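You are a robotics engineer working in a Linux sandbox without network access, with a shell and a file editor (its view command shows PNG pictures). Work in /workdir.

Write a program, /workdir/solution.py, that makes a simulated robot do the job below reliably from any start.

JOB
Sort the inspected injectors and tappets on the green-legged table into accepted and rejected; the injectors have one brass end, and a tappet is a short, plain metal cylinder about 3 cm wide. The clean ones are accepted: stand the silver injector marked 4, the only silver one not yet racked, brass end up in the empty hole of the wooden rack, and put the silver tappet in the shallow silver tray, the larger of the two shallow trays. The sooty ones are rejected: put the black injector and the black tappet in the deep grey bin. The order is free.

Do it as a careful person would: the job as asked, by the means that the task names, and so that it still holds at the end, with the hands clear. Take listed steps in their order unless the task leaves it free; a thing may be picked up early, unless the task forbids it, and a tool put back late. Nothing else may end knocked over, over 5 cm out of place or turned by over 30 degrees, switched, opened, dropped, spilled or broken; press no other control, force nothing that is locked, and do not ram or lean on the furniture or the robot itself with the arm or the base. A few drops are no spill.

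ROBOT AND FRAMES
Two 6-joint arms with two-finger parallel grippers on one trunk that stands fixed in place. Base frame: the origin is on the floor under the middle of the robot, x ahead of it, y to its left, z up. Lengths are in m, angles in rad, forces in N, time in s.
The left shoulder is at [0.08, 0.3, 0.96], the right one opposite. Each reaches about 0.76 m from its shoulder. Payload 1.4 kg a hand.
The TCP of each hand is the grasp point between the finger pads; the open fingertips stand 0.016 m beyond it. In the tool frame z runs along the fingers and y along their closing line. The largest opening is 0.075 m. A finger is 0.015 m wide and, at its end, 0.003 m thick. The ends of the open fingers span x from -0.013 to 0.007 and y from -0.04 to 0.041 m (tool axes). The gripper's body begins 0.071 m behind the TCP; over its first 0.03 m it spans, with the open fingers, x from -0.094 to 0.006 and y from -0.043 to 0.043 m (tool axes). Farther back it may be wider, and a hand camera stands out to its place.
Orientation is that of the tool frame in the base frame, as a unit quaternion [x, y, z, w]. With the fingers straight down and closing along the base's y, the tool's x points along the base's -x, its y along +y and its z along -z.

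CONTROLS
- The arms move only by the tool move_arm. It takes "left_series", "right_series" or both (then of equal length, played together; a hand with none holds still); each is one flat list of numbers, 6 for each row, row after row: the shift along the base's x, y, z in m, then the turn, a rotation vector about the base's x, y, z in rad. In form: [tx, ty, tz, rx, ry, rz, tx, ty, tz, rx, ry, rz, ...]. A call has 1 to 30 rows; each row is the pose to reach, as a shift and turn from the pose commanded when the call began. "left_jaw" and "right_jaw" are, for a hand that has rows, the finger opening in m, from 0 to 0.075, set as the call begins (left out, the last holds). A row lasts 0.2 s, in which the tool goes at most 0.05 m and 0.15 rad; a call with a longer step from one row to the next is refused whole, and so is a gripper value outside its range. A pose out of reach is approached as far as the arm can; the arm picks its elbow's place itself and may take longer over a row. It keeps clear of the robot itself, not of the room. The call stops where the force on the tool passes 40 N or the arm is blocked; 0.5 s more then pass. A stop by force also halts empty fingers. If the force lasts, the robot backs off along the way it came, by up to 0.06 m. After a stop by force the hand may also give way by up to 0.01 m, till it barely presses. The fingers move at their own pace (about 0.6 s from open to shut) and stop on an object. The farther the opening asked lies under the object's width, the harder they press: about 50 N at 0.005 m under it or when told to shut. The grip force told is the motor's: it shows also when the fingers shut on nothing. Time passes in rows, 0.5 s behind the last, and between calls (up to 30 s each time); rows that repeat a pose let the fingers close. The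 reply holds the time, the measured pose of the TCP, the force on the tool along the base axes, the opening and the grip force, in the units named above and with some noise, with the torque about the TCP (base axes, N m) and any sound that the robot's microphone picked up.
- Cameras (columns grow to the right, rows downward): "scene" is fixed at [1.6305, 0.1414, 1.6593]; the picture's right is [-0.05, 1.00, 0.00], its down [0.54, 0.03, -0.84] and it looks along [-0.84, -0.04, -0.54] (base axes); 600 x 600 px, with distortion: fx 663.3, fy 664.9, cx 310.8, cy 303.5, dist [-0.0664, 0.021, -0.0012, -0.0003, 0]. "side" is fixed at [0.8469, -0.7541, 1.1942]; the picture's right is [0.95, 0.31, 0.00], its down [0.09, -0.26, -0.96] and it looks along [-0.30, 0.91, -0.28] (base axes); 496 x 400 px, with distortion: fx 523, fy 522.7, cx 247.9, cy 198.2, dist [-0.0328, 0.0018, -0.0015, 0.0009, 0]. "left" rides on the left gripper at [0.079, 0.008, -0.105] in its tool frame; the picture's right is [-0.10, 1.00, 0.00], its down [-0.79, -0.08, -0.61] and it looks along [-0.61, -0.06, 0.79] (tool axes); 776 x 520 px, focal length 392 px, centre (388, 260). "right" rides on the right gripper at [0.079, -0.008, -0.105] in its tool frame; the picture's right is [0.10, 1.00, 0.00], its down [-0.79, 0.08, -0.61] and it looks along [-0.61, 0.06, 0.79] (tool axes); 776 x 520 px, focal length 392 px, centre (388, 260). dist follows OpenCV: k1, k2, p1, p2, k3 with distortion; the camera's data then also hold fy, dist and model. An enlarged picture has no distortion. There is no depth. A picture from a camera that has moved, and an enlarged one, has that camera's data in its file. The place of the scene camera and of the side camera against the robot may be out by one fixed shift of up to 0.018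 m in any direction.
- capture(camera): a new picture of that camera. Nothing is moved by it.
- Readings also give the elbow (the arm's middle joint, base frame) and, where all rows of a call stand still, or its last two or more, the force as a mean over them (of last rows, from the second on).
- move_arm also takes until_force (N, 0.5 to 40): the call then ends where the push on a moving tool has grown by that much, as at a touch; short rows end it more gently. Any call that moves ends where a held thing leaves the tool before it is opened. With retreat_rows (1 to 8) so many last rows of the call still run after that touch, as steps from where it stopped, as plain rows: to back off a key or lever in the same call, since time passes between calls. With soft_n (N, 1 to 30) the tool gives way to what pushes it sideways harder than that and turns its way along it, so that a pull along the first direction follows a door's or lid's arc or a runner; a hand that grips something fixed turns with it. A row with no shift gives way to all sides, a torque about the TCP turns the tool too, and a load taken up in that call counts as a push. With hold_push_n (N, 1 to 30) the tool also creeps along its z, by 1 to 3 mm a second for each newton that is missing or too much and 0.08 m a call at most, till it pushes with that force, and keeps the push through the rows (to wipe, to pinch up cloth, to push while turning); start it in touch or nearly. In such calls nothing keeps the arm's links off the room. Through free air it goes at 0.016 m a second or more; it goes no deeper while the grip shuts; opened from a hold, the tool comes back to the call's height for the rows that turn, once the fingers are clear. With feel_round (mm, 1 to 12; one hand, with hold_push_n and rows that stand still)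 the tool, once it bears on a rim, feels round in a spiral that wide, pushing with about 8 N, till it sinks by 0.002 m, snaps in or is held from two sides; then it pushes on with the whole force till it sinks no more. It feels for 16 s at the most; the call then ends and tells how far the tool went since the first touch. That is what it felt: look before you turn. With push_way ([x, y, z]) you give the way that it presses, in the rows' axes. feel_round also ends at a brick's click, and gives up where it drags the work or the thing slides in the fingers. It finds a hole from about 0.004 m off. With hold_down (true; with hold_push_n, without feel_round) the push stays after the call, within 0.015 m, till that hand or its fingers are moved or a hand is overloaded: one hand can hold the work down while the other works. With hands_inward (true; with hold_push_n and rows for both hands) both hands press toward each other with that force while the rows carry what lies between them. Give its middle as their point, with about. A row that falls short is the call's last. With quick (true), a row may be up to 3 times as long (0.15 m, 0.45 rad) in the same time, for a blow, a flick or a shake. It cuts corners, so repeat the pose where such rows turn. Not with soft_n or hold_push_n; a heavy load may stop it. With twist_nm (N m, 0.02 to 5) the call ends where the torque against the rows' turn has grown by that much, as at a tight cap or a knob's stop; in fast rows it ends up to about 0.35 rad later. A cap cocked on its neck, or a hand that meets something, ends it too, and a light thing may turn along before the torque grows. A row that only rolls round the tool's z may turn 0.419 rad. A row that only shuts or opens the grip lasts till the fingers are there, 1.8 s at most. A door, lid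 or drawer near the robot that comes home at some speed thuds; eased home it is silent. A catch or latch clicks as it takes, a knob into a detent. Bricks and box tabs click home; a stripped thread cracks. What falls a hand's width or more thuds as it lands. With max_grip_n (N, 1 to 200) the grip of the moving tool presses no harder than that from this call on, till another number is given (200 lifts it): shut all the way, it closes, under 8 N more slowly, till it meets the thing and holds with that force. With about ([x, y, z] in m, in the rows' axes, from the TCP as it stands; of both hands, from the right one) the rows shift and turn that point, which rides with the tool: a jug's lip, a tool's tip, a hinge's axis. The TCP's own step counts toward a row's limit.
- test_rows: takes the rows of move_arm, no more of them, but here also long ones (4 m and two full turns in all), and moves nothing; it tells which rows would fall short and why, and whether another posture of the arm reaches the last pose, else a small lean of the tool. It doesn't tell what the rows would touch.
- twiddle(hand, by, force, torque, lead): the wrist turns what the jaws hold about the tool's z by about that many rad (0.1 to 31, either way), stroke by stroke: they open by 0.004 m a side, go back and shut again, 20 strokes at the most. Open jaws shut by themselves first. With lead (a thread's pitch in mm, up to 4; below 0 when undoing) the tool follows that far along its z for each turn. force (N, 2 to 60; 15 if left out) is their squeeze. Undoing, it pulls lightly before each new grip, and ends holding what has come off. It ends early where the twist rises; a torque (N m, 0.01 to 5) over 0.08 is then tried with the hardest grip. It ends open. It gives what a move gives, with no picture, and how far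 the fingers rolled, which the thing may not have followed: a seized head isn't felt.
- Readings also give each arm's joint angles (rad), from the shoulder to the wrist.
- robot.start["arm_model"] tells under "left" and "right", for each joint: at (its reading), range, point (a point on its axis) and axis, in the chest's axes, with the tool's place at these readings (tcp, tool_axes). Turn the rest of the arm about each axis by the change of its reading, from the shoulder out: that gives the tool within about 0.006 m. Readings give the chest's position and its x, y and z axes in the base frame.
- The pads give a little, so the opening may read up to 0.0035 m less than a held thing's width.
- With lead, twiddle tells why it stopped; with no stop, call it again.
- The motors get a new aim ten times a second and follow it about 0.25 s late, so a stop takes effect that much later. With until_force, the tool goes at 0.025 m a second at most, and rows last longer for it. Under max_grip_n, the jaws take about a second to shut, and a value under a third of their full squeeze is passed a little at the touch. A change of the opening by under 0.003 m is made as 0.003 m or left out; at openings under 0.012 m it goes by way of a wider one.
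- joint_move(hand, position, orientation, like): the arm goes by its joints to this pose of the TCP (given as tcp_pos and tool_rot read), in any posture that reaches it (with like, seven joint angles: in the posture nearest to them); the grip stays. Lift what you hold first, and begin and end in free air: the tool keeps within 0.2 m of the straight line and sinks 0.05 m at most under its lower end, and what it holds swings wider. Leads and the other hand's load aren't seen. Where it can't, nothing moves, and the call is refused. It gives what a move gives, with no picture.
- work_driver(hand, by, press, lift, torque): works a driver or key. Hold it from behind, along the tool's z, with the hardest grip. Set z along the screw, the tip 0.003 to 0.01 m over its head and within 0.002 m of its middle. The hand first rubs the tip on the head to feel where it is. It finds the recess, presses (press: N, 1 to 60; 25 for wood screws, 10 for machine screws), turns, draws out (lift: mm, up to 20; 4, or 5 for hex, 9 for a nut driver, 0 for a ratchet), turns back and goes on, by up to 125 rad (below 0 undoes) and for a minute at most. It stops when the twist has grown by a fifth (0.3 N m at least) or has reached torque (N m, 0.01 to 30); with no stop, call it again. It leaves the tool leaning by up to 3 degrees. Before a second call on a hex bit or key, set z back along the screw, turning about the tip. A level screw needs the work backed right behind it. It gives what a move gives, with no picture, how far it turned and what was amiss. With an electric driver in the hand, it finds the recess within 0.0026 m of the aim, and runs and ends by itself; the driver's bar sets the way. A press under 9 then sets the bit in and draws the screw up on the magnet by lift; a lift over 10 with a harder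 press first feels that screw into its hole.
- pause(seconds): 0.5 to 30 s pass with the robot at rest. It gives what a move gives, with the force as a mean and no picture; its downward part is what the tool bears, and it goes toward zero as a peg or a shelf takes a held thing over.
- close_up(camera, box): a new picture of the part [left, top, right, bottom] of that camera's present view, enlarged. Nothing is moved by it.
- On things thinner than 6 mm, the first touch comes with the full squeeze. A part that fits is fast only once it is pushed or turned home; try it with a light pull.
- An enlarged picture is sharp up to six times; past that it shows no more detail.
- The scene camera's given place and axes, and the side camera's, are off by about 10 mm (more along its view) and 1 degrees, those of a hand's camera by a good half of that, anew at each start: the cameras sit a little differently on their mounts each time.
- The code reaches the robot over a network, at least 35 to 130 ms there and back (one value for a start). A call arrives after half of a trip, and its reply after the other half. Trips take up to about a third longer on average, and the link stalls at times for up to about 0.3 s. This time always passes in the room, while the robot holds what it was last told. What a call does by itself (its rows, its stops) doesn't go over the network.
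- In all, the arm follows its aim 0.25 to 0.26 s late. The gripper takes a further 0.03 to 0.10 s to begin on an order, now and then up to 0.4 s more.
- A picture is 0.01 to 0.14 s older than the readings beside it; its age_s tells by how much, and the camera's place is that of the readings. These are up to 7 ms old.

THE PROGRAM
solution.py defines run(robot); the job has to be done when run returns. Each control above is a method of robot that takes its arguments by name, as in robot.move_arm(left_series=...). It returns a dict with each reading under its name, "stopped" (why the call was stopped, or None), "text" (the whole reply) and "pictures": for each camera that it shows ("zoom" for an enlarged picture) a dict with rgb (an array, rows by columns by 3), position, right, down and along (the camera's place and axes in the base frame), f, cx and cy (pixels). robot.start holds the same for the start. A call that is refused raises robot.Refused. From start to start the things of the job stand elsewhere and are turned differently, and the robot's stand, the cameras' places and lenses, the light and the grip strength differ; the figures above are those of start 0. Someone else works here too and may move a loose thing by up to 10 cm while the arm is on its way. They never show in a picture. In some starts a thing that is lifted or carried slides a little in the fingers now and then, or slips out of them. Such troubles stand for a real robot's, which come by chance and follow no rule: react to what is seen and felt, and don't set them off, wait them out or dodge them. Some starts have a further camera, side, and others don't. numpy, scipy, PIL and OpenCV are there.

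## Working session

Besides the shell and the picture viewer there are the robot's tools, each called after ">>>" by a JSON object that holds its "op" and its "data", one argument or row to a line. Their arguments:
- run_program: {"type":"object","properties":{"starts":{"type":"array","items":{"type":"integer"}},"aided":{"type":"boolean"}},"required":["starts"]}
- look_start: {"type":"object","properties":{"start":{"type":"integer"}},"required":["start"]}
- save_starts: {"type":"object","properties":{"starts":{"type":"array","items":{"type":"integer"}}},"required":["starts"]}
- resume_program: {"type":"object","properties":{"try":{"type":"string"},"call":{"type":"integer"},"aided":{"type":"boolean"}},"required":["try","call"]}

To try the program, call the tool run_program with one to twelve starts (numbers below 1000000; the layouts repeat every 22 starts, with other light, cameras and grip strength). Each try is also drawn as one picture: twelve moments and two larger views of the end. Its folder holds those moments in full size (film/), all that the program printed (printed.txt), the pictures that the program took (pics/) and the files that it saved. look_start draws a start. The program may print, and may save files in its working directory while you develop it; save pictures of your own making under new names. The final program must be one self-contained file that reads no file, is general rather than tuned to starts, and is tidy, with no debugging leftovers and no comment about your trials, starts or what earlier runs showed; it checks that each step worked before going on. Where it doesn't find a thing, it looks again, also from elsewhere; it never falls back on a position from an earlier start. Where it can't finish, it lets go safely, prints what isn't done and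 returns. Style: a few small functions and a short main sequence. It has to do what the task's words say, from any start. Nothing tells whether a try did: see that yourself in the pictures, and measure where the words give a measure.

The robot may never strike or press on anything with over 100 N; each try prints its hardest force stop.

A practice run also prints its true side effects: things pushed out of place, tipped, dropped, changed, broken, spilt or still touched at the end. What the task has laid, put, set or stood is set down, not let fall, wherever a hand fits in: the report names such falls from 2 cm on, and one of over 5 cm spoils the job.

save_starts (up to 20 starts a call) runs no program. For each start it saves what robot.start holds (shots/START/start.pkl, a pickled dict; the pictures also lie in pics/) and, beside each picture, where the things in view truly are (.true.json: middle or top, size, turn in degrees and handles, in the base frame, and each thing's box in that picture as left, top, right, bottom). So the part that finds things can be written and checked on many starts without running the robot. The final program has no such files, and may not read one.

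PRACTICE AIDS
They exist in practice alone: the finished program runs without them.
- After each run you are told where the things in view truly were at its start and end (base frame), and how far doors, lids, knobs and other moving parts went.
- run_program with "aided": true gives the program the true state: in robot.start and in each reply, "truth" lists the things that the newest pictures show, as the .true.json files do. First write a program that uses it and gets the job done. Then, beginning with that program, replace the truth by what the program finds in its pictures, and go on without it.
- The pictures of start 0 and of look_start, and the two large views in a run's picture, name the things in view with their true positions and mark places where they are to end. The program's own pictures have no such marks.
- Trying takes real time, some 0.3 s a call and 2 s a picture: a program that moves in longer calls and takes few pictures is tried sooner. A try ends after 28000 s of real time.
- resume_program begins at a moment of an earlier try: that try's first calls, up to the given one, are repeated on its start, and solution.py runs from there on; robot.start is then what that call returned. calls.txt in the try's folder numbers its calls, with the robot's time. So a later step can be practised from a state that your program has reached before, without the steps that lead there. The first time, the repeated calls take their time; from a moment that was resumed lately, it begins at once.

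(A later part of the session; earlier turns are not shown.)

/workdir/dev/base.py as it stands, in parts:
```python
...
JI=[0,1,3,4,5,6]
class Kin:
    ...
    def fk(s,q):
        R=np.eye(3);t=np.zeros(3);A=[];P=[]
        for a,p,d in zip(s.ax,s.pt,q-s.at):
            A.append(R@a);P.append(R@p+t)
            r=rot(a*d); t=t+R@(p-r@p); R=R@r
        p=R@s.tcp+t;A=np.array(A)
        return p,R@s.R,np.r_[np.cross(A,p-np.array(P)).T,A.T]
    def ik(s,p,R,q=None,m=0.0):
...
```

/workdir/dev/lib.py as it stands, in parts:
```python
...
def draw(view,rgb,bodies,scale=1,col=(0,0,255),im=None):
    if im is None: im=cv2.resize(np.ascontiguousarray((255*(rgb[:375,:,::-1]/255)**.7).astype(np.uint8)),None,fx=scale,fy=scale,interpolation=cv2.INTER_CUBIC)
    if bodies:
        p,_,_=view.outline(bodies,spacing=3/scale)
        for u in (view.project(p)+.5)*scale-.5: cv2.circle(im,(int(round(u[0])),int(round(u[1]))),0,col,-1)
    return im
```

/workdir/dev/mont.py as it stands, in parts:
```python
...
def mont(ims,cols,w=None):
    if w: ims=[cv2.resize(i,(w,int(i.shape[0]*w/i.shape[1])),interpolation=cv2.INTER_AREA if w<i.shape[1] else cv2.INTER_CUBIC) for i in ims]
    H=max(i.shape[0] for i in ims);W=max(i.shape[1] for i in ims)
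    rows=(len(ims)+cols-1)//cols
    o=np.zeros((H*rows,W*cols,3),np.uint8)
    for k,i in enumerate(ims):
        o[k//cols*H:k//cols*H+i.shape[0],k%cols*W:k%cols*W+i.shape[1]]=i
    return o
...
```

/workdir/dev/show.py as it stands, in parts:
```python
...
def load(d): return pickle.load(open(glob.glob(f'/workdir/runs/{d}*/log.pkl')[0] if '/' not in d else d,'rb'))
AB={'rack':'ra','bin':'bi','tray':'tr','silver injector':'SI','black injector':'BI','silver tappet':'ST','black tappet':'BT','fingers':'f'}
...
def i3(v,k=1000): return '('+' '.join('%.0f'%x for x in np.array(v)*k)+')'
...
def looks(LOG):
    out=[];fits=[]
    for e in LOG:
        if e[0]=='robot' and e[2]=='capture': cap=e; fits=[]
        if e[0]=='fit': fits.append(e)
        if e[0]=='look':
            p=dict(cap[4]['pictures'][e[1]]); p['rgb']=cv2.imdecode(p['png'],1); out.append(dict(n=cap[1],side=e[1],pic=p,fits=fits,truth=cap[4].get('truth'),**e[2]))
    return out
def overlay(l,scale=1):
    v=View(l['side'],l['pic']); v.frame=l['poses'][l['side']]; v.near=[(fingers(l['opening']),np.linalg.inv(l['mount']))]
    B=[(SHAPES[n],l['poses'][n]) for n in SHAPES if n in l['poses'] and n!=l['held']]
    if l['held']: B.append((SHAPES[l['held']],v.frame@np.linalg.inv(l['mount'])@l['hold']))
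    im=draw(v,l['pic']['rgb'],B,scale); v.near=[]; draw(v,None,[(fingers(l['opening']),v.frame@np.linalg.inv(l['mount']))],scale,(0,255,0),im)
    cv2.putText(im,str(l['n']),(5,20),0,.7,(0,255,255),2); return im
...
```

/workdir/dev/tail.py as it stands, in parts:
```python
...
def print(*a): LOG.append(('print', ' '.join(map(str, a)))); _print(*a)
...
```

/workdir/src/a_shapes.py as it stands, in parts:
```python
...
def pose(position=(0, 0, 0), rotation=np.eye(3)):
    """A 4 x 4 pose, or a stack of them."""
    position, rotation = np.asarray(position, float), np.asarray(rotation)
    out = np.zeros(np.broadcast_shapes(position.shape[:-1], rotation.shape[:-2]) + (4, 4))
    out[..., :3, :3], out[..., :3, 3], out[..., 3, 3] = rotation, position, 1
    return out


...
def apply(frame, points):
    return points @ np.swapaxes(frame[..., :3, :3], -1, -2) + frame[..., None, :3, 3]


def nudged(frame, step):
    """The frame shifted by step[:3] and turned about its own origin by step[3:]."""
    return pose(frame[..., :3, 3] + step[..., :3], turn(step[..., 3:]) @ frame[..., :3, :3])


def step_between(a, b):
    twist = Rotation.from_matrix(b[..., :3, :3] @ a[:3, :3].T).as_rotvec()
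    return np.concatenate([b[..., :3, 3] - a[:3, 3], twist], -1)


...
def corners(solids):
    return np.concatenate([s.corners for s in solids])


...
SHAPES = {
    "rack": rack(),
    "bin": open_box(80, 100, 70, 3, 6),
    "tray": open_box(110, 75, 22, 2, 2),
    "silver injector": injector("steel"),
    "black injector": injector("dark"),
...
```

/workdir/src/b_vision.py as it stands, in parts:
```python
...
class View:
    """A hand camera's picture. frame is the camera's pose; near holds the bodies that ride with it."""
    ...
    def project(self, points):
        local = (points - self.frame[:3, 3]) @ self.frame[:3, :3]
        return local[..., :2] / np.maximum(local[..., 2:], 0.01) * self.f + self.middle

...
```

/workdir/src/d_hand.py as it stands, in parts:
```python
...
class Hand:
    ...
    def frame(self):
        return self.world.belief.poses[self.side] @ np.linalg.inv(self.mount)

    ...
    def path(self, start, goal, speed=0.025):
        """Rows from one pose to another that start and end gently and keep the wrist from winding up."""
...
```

```bash
cd /workdir && cat > dev/j1.py <<'E'
from show import *
from base import Kin,JI
LOG=load(sys.argv[1]); st=LOG[0][1]; side='right'; K=Kin(st['arm_model'][side])
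def P(r): return pose(r[side+'_tcp_pos'],Rotation.from_quat(r[side+'_tool_rot']).as_matrix())
cmd=P(st); qo=np.array(st[side+'_joint angles'])[JI]; qco=qo
for e in LOG:
    if e[0]=='robot' and e[2]=='move_arm' and side+'_series' in e[3]:
        r=e[4]; rows=np.array(e[3][side+'_series']).reshape(-1,6); cmd=nudged(cmd,rows[-1]); q=np.array(r[side+'_joint angles'])[JI]
        qc=K.ik(cmd[:3,3],cmd[:3,:3],q)
        if qc is None: qc=q*np.nan
        if int(sys.argv[2])<=e[1]<=int(sys.argv[3]): print(e[1],'%.1f'%r['time'],len(rows),'dqc',i3(qc-qco),'dq',i3(q-qo),'lag',i3(qc-q),i3(step_between(P(r),cmd)[:3]),'F',i3(r[side+'_force'],1),'el%.2f'%q[2])
        qo,qco=q,qc
        if r['stopped']: cmd=P(r)
E
python dev/j1.py 007 9 102; python - <<'E'
import sys; sys.path.insert(0,'/workdir/dev')
from show import *
L=load('007')
for e in L:
    if e[0]=='robot' and e[1] in (29,): print(e[4]['text'])
E
```

```text
9 31.5 5 dqc (-0 0 -0 0 -0 -0) dq (0 -2 0 0 -2 -2) lag (3 -13 -2 -4 9 4) (-0 -0 6) F (1 1 -1) el1.14
10 36.4 22 dqc (85 -306 1298 -1854 -167 -277) dq (87 -325 1285 -1843 -153 -270) lag (1 6 11 -15 -4 -3) (-1 1 -4) F (-0 -0 3) el2.42
11 37.4 2 dqc (2 20 2 2 -5 -6) dq (0 18 8 -9 -7 -2) lag (4 8 6 -4 -3 -7) (-1 1 -5) F (-3 -0 0) el2.43
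13 39.3 5 dqc (53 174 -79 -93 57 18) dq (52 167 -64 -77 50 5) lag (5 14 -9 -21 4 6) (4 3 2) F (-3 -2 1) el2.37
14 40.3 2 dqc (1 6 -12 -19 10 13) dq (2 6 -14 -17 9 12) lag (4 14 -6 -23 5 7) (4 3 2) F (-4 -2 1) el2.35
16 42.1 4 dqc (6 135 -97 -42 6 10) dq (7 134 -94 -47 9 12) lag (3 15 -10 -18 1 5) (3 3 0) F (-4 -3 1) el2.26
18 43.7 4 dqc (6 88 -78 -6 5 2) dq (5 91 -79 -14 2 2) lag (4 12 -9 -10 5 5) (3 3 0) F (-3 -2 2) el2.18
20 45.0 2 dqc (4 -3 1 5 11 3) dq (2 0 0 1 10 0) lag (6 9 -8 -6 6 8) (1 3 -0) F (-3 -2 0) el2.18
22 47.0 5 dqc (0 0 -0 0 0 -0) dq (2 0 -2 2 5 5) lag (4 9 -6 -8 1 3) (1 3 -0) F (-2 -1 0) el2.18
23 48.6 5 dqc (-0 -59 -42 101 -0 0) dq (0 -30 -27 119 0 0) lag (4 -20 -20 -27 1 3) (7 5 24) F (0 -1 -4) el2.15
25 51.3 8 dqc (0 -140 -242 382 0 0) dq (3 -141 -241 389 2 -1) lag (1 -19 -22 -33 -1 4) (5 3 26) F (1 -0 -5) el1.91
26 54.8 15 dqc (98 858 -1253 329 399 91) dq (95 829 -1229 312 387 90) lag (4 11 -45 -16 11 6) (3 4 17) F (-7 -4 -3) el0.68
27 56.0 3 dqc (0 -12 77 -38 1 32) dq (1 3 33 -15 6 35) lag (3 -5 -2 -39 6 3) (3 3 13) F (4 1 0) el0.71
29 58.2 7 dqc (-6 -51 183 -124 -13 27) dq (-1 -23 183 -119 -6 23) lag (-1 -33 -2 -44 -1 6) (4 2 32) F (15 8 -0) el0.90
30 60.0 6 dqc (-4 -19 -14 1 -6 5) dq (-4 -17 -1 -14 -8 7) lag (-1 -35 -15 -29 1 4) (3 0 36) F (8 4 -0) el0.89
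31 61.0 2 dqc (-1 -10 6 2 -2 -5) dq (0 -17 5 2 -2 0) lag (-2 -29 -14 -29 1 -0) (3 -0 31) F (9 5 -1) el0.90
32 62.1 3 dqc (-0 7 -1 4 1 -5) dq (2 0 -7 17 2 -2) lag (-4 -22 -7 -42 1 -3) (5 -0 27) F (-9 -6 -4) el0.89
33 63.1 2 dqc (-1 8 3 -13 1 -1) dq (0 0 -2 -12 0 -1) lag (-6 -14 -2 -43 2 -3) (5 -1 20) F (-2 -1 -1) el0.89
35 65.4 7 dqc (-4 2 108 -106 -2 -10) dq (-5 5 112 -112 -2 -4) lag (-5 -17 -6 -37 2 -9) (5 -1 22) F (1 3 -2) el1.00
36 66.3 2 dqc (2 2 -12 8 3 -7) dq (0 0 2 0 2 -7) lag (-3 -15 -20 -29 3 -9) (5 1 25) F (-3 -2 -2) el1.00
37 67.3 2 dqc (2 3 -16 12 1 0) dq (0 0 -13 11 -2 -3) lag (-1 -12 -23 -28 6 -6) (5 2 24) F (-6 -3 -4) el0.99
39 69.2 5 dqc (2 -25 125 -144 4 -8) dq (3 -4 105 -126 7 -13) lag (-2 -33 -3 -46 3 -1) (4 1 33) F (7 4 -0) el1.10
40 70.6 4 dqc (-0 -19 18 -18 1 6) dq (-2 -22 18 -16 0 2) lag (0 -31 -4 -48 4 3) (4 1 32) F (12 7 -2) el1.11
41 71.5 2 dqc (-1 -0 5 -6 -3 3) dq (-1 0 0 -1 0 0) lag (0 -31 1 -53 1 6) (3 2 31) F (9 6 -2) el1.11
42 72.5 2 dqc (1 0 3 -2 -1 4) dq (1 -2 15 -16 0 4) lag (1 -29 -11 -39 -0 6) (4 3 33) F (8 5 -2) el1.13
43 73.5 2 dqc (0 3 -12 12 -1 0) dq (2 0 0 0 0 0) lag (-1 -26 -23 -27 -1 7) (4 3 34) F (-2 -1 -4) el1.13
45 75.0 3 dqc (1 8 -54 80 -1 12) dq (0 -2 -52 77 -4 14) lag (1 -16 -26 -24 2 5) (4 3 28) F (-6 -3 -6) el1.08
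46 76.2 3 dqc (0 8 1 2 -1 -3) dq (0 2 -11 14 0 0) lag (1 -10 -14 -36 1 2) (4 3 20) F (-11 -7 -3) el1.07
47 77.4 3 dqc (0 8 12 -14 -0 -5) dq (2 0 0 -6 0 -2) lag (-1 -2 -2 -44 1 -1) (4 2 11) F (-3 -3 -1) el1.07
48 78.6 3 dqc (-1 6 13 -7 -2 -2) dq (0 5 20 -19 0 0) lag (-2 -0 -8 -32 -1 -3) (4 2 10) F (-8 -5 -1) el1.09
49 79.6 2 dqc (-1 3 -8 11 -2 -3) dq (-2 0 0 0 0 -4) lag (-1 2 -16 -21 -3 -2) (4 2 10) F (3 2 -0) el1.09
51 81.5 5 dqc (2 16 13 -11 2 1) dq (0 11 0 4 -1 0) lag (2 7 -3 -36 0 -1) (3 3 3) F (-3 -2 2) el1.09
52 82.6 3 dqc (2 6 11 -14 4 2) dq (0 10 7 -19 0 -1) lag (3 4 1 -31 4 2) (2 2 4) F (-2 -1 -0) el1.09
54 84.3 4 dqc (-1 9 25 -20 -5 15) dq (0 9 21 -28 -2 8) lag (2 3 5 -23 1 9) (1 2 0) F (2 2 2) el1.11
55 85.5 3 dqc (-2 -1 6 8 -5 9) dq (-2 2 15 -21 0 6) lag (3 0 -4 6 -4 12) (-1 3 -0) F (-4 -3 0) el1.13
56 86.7 3 dqc (2 -0 -13 32 -6 2) dq (2 -2 -2 5 0 5) lag (3 2 -15 33 -10 10) (-2 3 -1) F (0 0 -1) el1.13
57 87.8 3 dqc (-1 -0 -8 23 -5 -3) dq (0 0 -15 37 -4 2) lag (2 2 -8 18 -10 5) (-2 3 -2) F (-2 -2 -1) el1.11
60 90.0 5 dqc (0 0 -0 0 0 0) dq (0 0 0 10 -1 1) lag (2 2 -8 8 -9 4) (-1 3 0) F (-3 -2 -1) el1.11
61 92.2 8 dqc (-0 -36 -134 170 -0 -0) dq (0 -19 -131 176 -4 -1) lag (2 -15 -12 3 -5 5) (0 2 14) F (0 1 -2) el0.98
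62 93.7 4 dqc (0 8 -173 165 0 0) dq (0 -11 -178 170 0 0) lag (2 4 -7 -2 -5 5) (0 3 1) F (-10 -7 -3) el0.80
63 98.8 23 dqc (-81 -114 13 353 -542 -993) dq (-75 -110 10 347 -539 -981) lag (-4 -0 -4 4 -8 -7) (1 -1 2) F (-5 -2 -3) el0.81
64 99.8 2 dqc (-6 -16 28 -16 -2 -14) dq (-7 0 13 -2 -4 -14) lag (-3 -16 11 -11 -5 -7) (-0 -1 7) F (8 4 2) el0.83
67 103.4 5 dqc (-0 -0 0 -0 -0 0) dq (0 -3 19 -14 2 -7) lag (-3 -13 -8 3 -7 -0) (-0 -1 10) F (5 2 1) el0.84
68 108.2 21 dqc (-444 -516 844 33 -490 59) dq (-442 -517 834 28 -485 63) lag (-6 -12 2 9 -12 -4) (-2 -1 5) F (8 0 2) el1.68
69 109.2 2 dqc (-1 8 9 -0 -8 -11) dq (-1 0 10 4 -5 -7) lag (-5 -4 1 5 -15 -9) (-1 -0 2) F (1 1 -0) el1.69
71 111.6 8 dqc (64 141 55 -176 17 -42) dq (57 117 63 -178 1 -42) lag (1 20 -6 6 1 -8) (-0 0 -7) F (1 0 2) el1.75
72 112.7 2 dqc (7 26 -9 1 15 0) dq (2 31 -5 5 9 -6) lag (6 15 -10 3 7 -2) (2 2 -3) F (-9 -1 -0) el1.75
74 114.4 4 dqc (59 65 -3 -107 33 57) dq (63 63 -7 -94 37 51) lag (2 17 -6 -10 3 4) (2 1 -5) F (-3 -2 1) el1.74
76 116.2 5 dqc (28 54 -7 -76 13 45) dq (24 53 0 -79 12 45) lag (6 18 -13 -7 3 4) (3 2 -4) F (-5 -2 1) el1.74
77 117.2 2 dqc (3 1 -5 1 1 3) dq (6 1 -5 0 0 2) lag (3 19 -14 -5 4 5) (3 2 -3) F (-5 -1 -0) el1.74
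79 118.4 2 dqc (-1 -4 5 -5 -3 -2) dq (-2 2 -5 -3 0 0) lag (3 13 -4 -7 0 3) (1 2 -4) F (1 -1 1) el1.73
80 119.4 2 dqc (-1 -4 9 -1 -7 -2) dq (2 0 0 -4 0 0) lag (-0 8 5 -4 -7 1) (-2 1 -5) F (2 -1 1) el1.73
81 120.3 2 dqc (-3 -5 10 2 -7 -4) dq (-4 0 8 -7 -7 -3) lag (1 3 8 5 -7 0) (-4 1 -4) F (4 1 2) el1.74
82 121.3 2 dqc (1 -4 1 9 2 0) dq (0 -2 4 -3 0 1) lag (2 1 4 17 -5 -0) (-5 0 -4) F (4 1 2) el1.74
84 123.1 5 dqc (-0 0 -0 0 -0 -0) dq (-2 0 0 7 -7 0) lag (4 1 4 10 2 -0) (-4 1 -4) F (3 0 0) el1.74
85 124.7 5 dqc (0 -39 -48 87 0 0) dq (2 -12 -26 99 4 0) lag (2 -26 -17 -2 -2 -0) (8 2 19) F (-0 0 -5) el1.72
87 127.2 7 dqc (0 -74 -243 317 -0 0) dq (0 -75 -250 325 0 -1) lag (2 -26 -10 -10 -2 1) (3 2 16) F (-2 -0 -3) el1.47
88 132.7 25 dqc (110 697 -1062 -80 809 774) dq (110 677 -1068 -65 801 768) lag (2 -5 -4 -25 6 6) (3 2 10) F (-6 -2 -2) el0.40
89 133.9 3 dqc (-9 -56 139 -87 -25 36) dq (-5 -26 122 -70 -14 33) lag (-2 -36 13 -42 -5 9) (5 1 27) F (9 2 -0) el0.52
91 135.8 5 dqc (7 -62 234 -209 29 15) dq (2 -66 246 -214 17 21) lag (4 -32 1 -37 7 3) (5 3 28) F (2 0 -2) el0.77
93 137.8 6 dqc (-5 4 136 -150 -12 -10) dq (0 -5 152 -156 -3 -4) lag (-2 -23 -15 -31 -2 -3) (8 2 28) F (17 4 -3) el0.92
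94 138.8 2 dqc (-5 15 -30 13 -11 -9) dq (-6 -2 -10 2 -6 -5) lag (-0 -6 -35 -20 -7 -7) (8 3 23) F (4 2 -4) el0.91
95 139.8 2 dqc (-0 16 -17 12 -5 -4) dq (2 2 -27 11 -5 -5) lag (-2 7 -24 -19 -7 -6) (7 1 9) F (-10 -2 -1) el0.88
96 141.1 4 dqc (-1 14 11 -1 2 1) dq (-2 17 -7 8 -5 -4) lag (-2 4 -6 -28 0 -1) (6 0 6) F (-4 0 -1) el0.87
98 142.9 5 dqc (-0 -0 0 -0 -0 -0) dq (0 0 -1 2 2 -1) lag (-2 4 -5 -30 -2 0) (5 0 5) F (-5 -0 -1) el0.87
99 145.1 8 dqc (-0 -2 -195 197 -0 -0) dq (0 -2 -191 162 0 -2) lag (-2 4 -10 5 -2 2) (1 -1 1) F (-6 -1 -2) el0.68
100 146.2 2 dqc (0 12 -62 51 0 0) dq (2 0 -52 47 0 -2) lag (-4 16 -20 9 -2 4) (2 -1 -4) F (-9 -2 -2) el0.63
101 150.9 21 dqc (-29 -225 237 203 -372 -911) dq (-30 -194 229 201 -369 -897) lag (-3 -15 -12 11 -4 -9) (0 -1 13) F (3 2 -1) el0.86
102 152.1 3 dqc (-2 -22 -13 15 -9 -12) dq (0 -22 -11 19 -3 -12) lag (-5 -15 -15 7 -11 -9) (1 -1 14) F (9 2 0) el0.85
time: 58.2
left_tcp_pos: [0.3913, 0.2055, 1.0827]
left_tool_rot: [0.01, 0.985, 0.006, 0.17]
left_force: [-2.5, 1.6, -1.4]
left_moment: [0.01, 0.0, -0.02]
left_gripper_width: 0.0751
left_finger_force: 0.0
left_joint angles: [0.297, 0.225, 0.0, 1.147, 1.443, 1.677, 0.26]
left_elbow: [0.1359, 0.2771, 1.2169]
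right_tcp_pos: [0.6816, -0.0049, 0.9837]
right_tool_rot: [-0.033, 0.813, 0.031, 0.581]
right_force: [14.7, 8.5, -0.4]
right_moment: [-0.09, 0.11, 0.01]
right_gripper_width: 0.0297
right_finger_force: 49.9
right_joint angles: [0.531, 0.949, 0.0, 0.895, 0.089, 1.984, 0.164]
right_elbow: [0.262, -0.1808, 1.1139]
right joints allow a turn about the tool's z of: [1.745, -2.094]
chest position: [-0.0002, -0.0001, 0.9599]
chest axes: [[1.0, 0.0, 0.0], [0.0, 1.0, 0.0], [0.0, 0.0, 1.0]]
```

```bash
cd /workdir && cat > dev/j2.py <<'E'
from show import *
from base import Kin,JI
from scipy.optimize import least_squares
def moves(LOG,side):
    st=LOG[0][1]; K=Kin(st['arm_model'][side])
    def P(r): return pose(r[side+'_tcp_pos'],Rotation.from_quat(r[side+'_tool_rot']).as_matrix())
    cmd=P(st); qo=np.array(st[side+'_joint angles'])[JI]; qc=qo; M=[]; fe=[]
    for e in LOG:
        if e[0]=='robot' and e[2]=='move_arm' and side+'_series' in e[3]:
            r=e[4]; rows=np.array(e[3][side+'_series']).reshape(-1,6); Q=[qc]
            for row in rows:
                c=nudged(cmd,row); x=K.ik(c[:3,3],c[:3,:3],Q[-1]); Q.append(Q[-1] if x is None else x)
            cmd=c; qc=Q[-1]; q=np.array(r[side+'_joint angles'])[JI]; fe.append(K.fk(q)[0]-P(r)[:3,3]); q=K.ik(P(r)[:3,3],P(r)[:3,:3],q)
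            if r['stopped']: cmd=P(r); qc=q
            M.append((e[1],np.diff(Q,axis=0),q-qo,K.fk(q)[2],bool(r['stopped']),r[side+'_gripper_width'])); qo=q
    return M,np.array(fe)
def sim(M,b):
    lag=np.zeros(6); E=[]
    for n,D,dq,J,stop,w in M:
        l=lag
        for d in D: l=np.clip(l+d,-b,b)
        pred=D.sum(0)-(l-lag); E.append((J@(dq-pred))[:3]*(not stop)); lag=np.clip(lag+D.sum(0)-dq,-b,b)
    return np.array(E)*1000
if __name__=='__main__':
  M,fe=moves(load(sys.argv[1]),'right'); print('fk err',abs(fe).max(0)*1000)
  E0=sim(M,np.zeros(6)); r=least_squares(lambda b:sim(M,b/1000).ravel(),np.ones(6)*8,bounds=(0,40),loss='soft_l1',f_scale=3,diff_step=.05); E=sim(M,r.x/1000)
  print('b',r.x,'rms0',np.sqrt((E0**2).mean(0)),'rms',np.sqrt((E**2).mean(0)),'med',np.median(abs(E0),0),np.median(abs(E),0))
  print(' '.join('%d:%.0f/%.0f'%(m[0],a[2],b[2]) for m,a,b in zip(M,E0,E) if abs(a[2])>8 or abs(b[2])>6))
E
python dev/j2.py 007
```

```text
fk err [0.6 0.9 1. ]
b [ 5.7 14.   9.   5.3 10.2  3.9] rms0 [2.  1.1 6.6] rms [1.6 1.  3.9] med [0.9 0.6 2.2] [0.8 0.5 1.5]
10:12/-1 23:-24/-12 26:13/-8 29:-19/-8 39:-9/2 46:8/2 47:9/6 61:-14/2 62:13/8 63:-1/12 71:10/1 85:-22/-13 88:13/-2 89:-17/-8 95:14/12 99:5/12 100:4/8 101:-16/-6 109:12/4 121:-13/1 130:13/-0
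```

```bash
cd /workdir
cat > dev/z1.py <<'E'
from show import *
L={l['n']:l for l in looks(load(sys.argv[1]))}; ims=[]
for a in sys.argv[2:]:
    n,ab=a.split(':'); l=L[int(n)]; name={v:k for k,v in AB.items()}[ab]
    v=View(l['side'],l['pic']); v.frame=l['poses'][l['side']]; F=l['poses'][name] if l['held']!=name else v.frame@np.linalg.inv(l['mount'])@l['hold']
    p=v.project(apply(F,corners(SHAPES[name]))); c=(p.max(0)+p.min(0))/2; r=max(np.ptp(p,axis=0).max()*.7,25); s=3
    for im in (draw(v,l['pic']['rgb'],[],s),overlay(l,s)):
        ims.append(cv2.resize(cv2.getRectSubPix(im,(int(2*r*s),)*2,tuple(c*s)),(260,260),interpolation=cv2.INTER_AREA))
cv2.imwrite('/workdir/out/m.png',mont(ims,4,260))
E
python dev/z1.py 007 111:BT 117:BT 92:BI 103:BI
```

```text
(no output)
```

View /workdir/out/m.png

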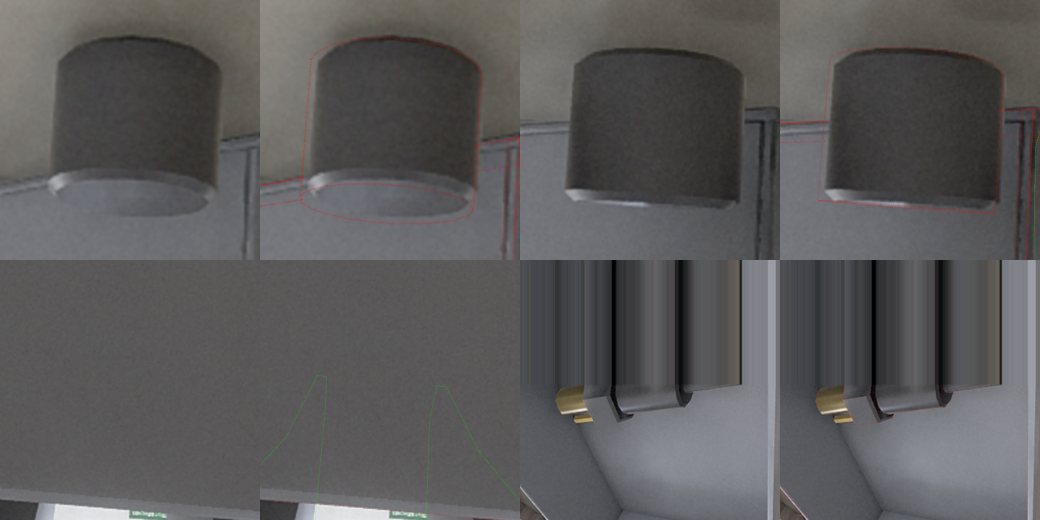

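```bash
cd /workdir && python - <<'E'
import json,glob,collections
S=collections.defaultdict(set)
for f in glob.glob('shots/*/pics/*scene.true.json'):
    d=json.load(open(f)); L=[v for v in d.values() if isinstance(v,list)][-1] if isinstance(d,dict) else d
    for t in L:
        if 'size' in t and ('tappet' in t['name'] or 'inject' in t['name'] or 'bin' in t['name']): S[t['name']].add(tuple(t['size']))
for k,v in S.items(): print(k,sorted(v)[:4],len(v))
E
cat dev/shapefit.py; python dev/z1.py 007 19:SI 24:SI 78:BI 19:ST
```

```text
diesel injector [(0.031, 0.027, 0.105)] 1
injector rack fourth hole [(0.025, 0.025)] 1
bucket tappet [(0.031, 0.031, 0.025)] 1
tappet tray [(0.22, 0.15, 0.022)] 1
sooty injector [(0.106, 0.031, 0.028)] 1
parts bin [(0.16, 0.2, 0.07)] 1
sooty tappet [(0.031, 0.031, 0.025)] 1
injector rack [(0.2, 0.06, 0.05)] 1
from lib import *
from scipy.optimize import least_squares
def measure(v,body,others=(),reach=2.5):
    p,n=edge_points(v,*body,spacing=2.5); s=unhidden(v,p,[body]+list(others)); p,n=p[s],n[s]
    if len(p)<5: return np.zeros((0,2)),np.zeros(0),np.zeros((0,2))
    u=v.project(p); m,w=find_edges(v,u,n,reach); k=w>0.1
    return (u+m[:,None]*n)[k],w[k],n[k]
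def dist(v,solids,frame,u,n):
    eye=apply(np.linalg.inv(frame),v.frame[None,:3,3])[0]
    e=v.project(apply(frame,np.concatenate([s.seen_edges(eye) for s in solids])))
    a=e[:,0];d=e[:,1]-a
    t=np.clip(((u[:,None]-a)*d).sum(2)/((d*d).sum(1)+1e-9),0,1)
    r=u[:,None]-a-t[...,None]*d
    D=np.linalg.norm(r,axis=2)+5*(abs(n@unit(d).T)>0.5)
    k=D.argmin(1); return (r[np.arange(len(u)),k]*n).sum(1)
def joint_step(make,par,data,pose_sd,par_sd):
    "data: list of (view,frame,u,w,n,prior_frame). returns new par, frames"
    H=np.diag(1/np.array(par_sd,float)**2);g=np.zeros(len(par));S0=make(par);Sk=[make(par+0.1*e) for e in np.eye(len(par))];back=[];rms=[]
    for v,F,u,w,n,F0 in data:
        r=dist(v,S0,F,u,n)
        A=np.stack([(dist(v,S,F,u,n)-r)/0.1 for S in Sk],1)
        B=np.stack([(dist(v,S0,nudged(F,1e-4*e),u,n)-r)/1e-4 for e in np.eye(6)],1)
        W=w/(1+(r/0.8)**2)**2*(abs(A).max(1)<8)*(abs(B[:,:3]).max(1)<8000)*0.3
        P=np.diag(1/pose_sd**2);Hb=(B.T*W)@B+P;gb=-(B.T*W)@r-P@step_between(F0,F);C=(A.T*W)@B;Hi=np.linalg.inv(Hb)
        H+=(A.T*W)@A-C@Hi@C.T;g+=-(A.T*W)@r-C@Hi@gb;back.append((Hi,gb,C));rms.append(np.median(abs(r)))
    d=np.linalg.solve(H,g)
    return par+d,[nudged(x[1],Hi@(gb-C.T@d)) for x,(Hi,gb,C) in zip(data,back)],np.array(rms)
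```

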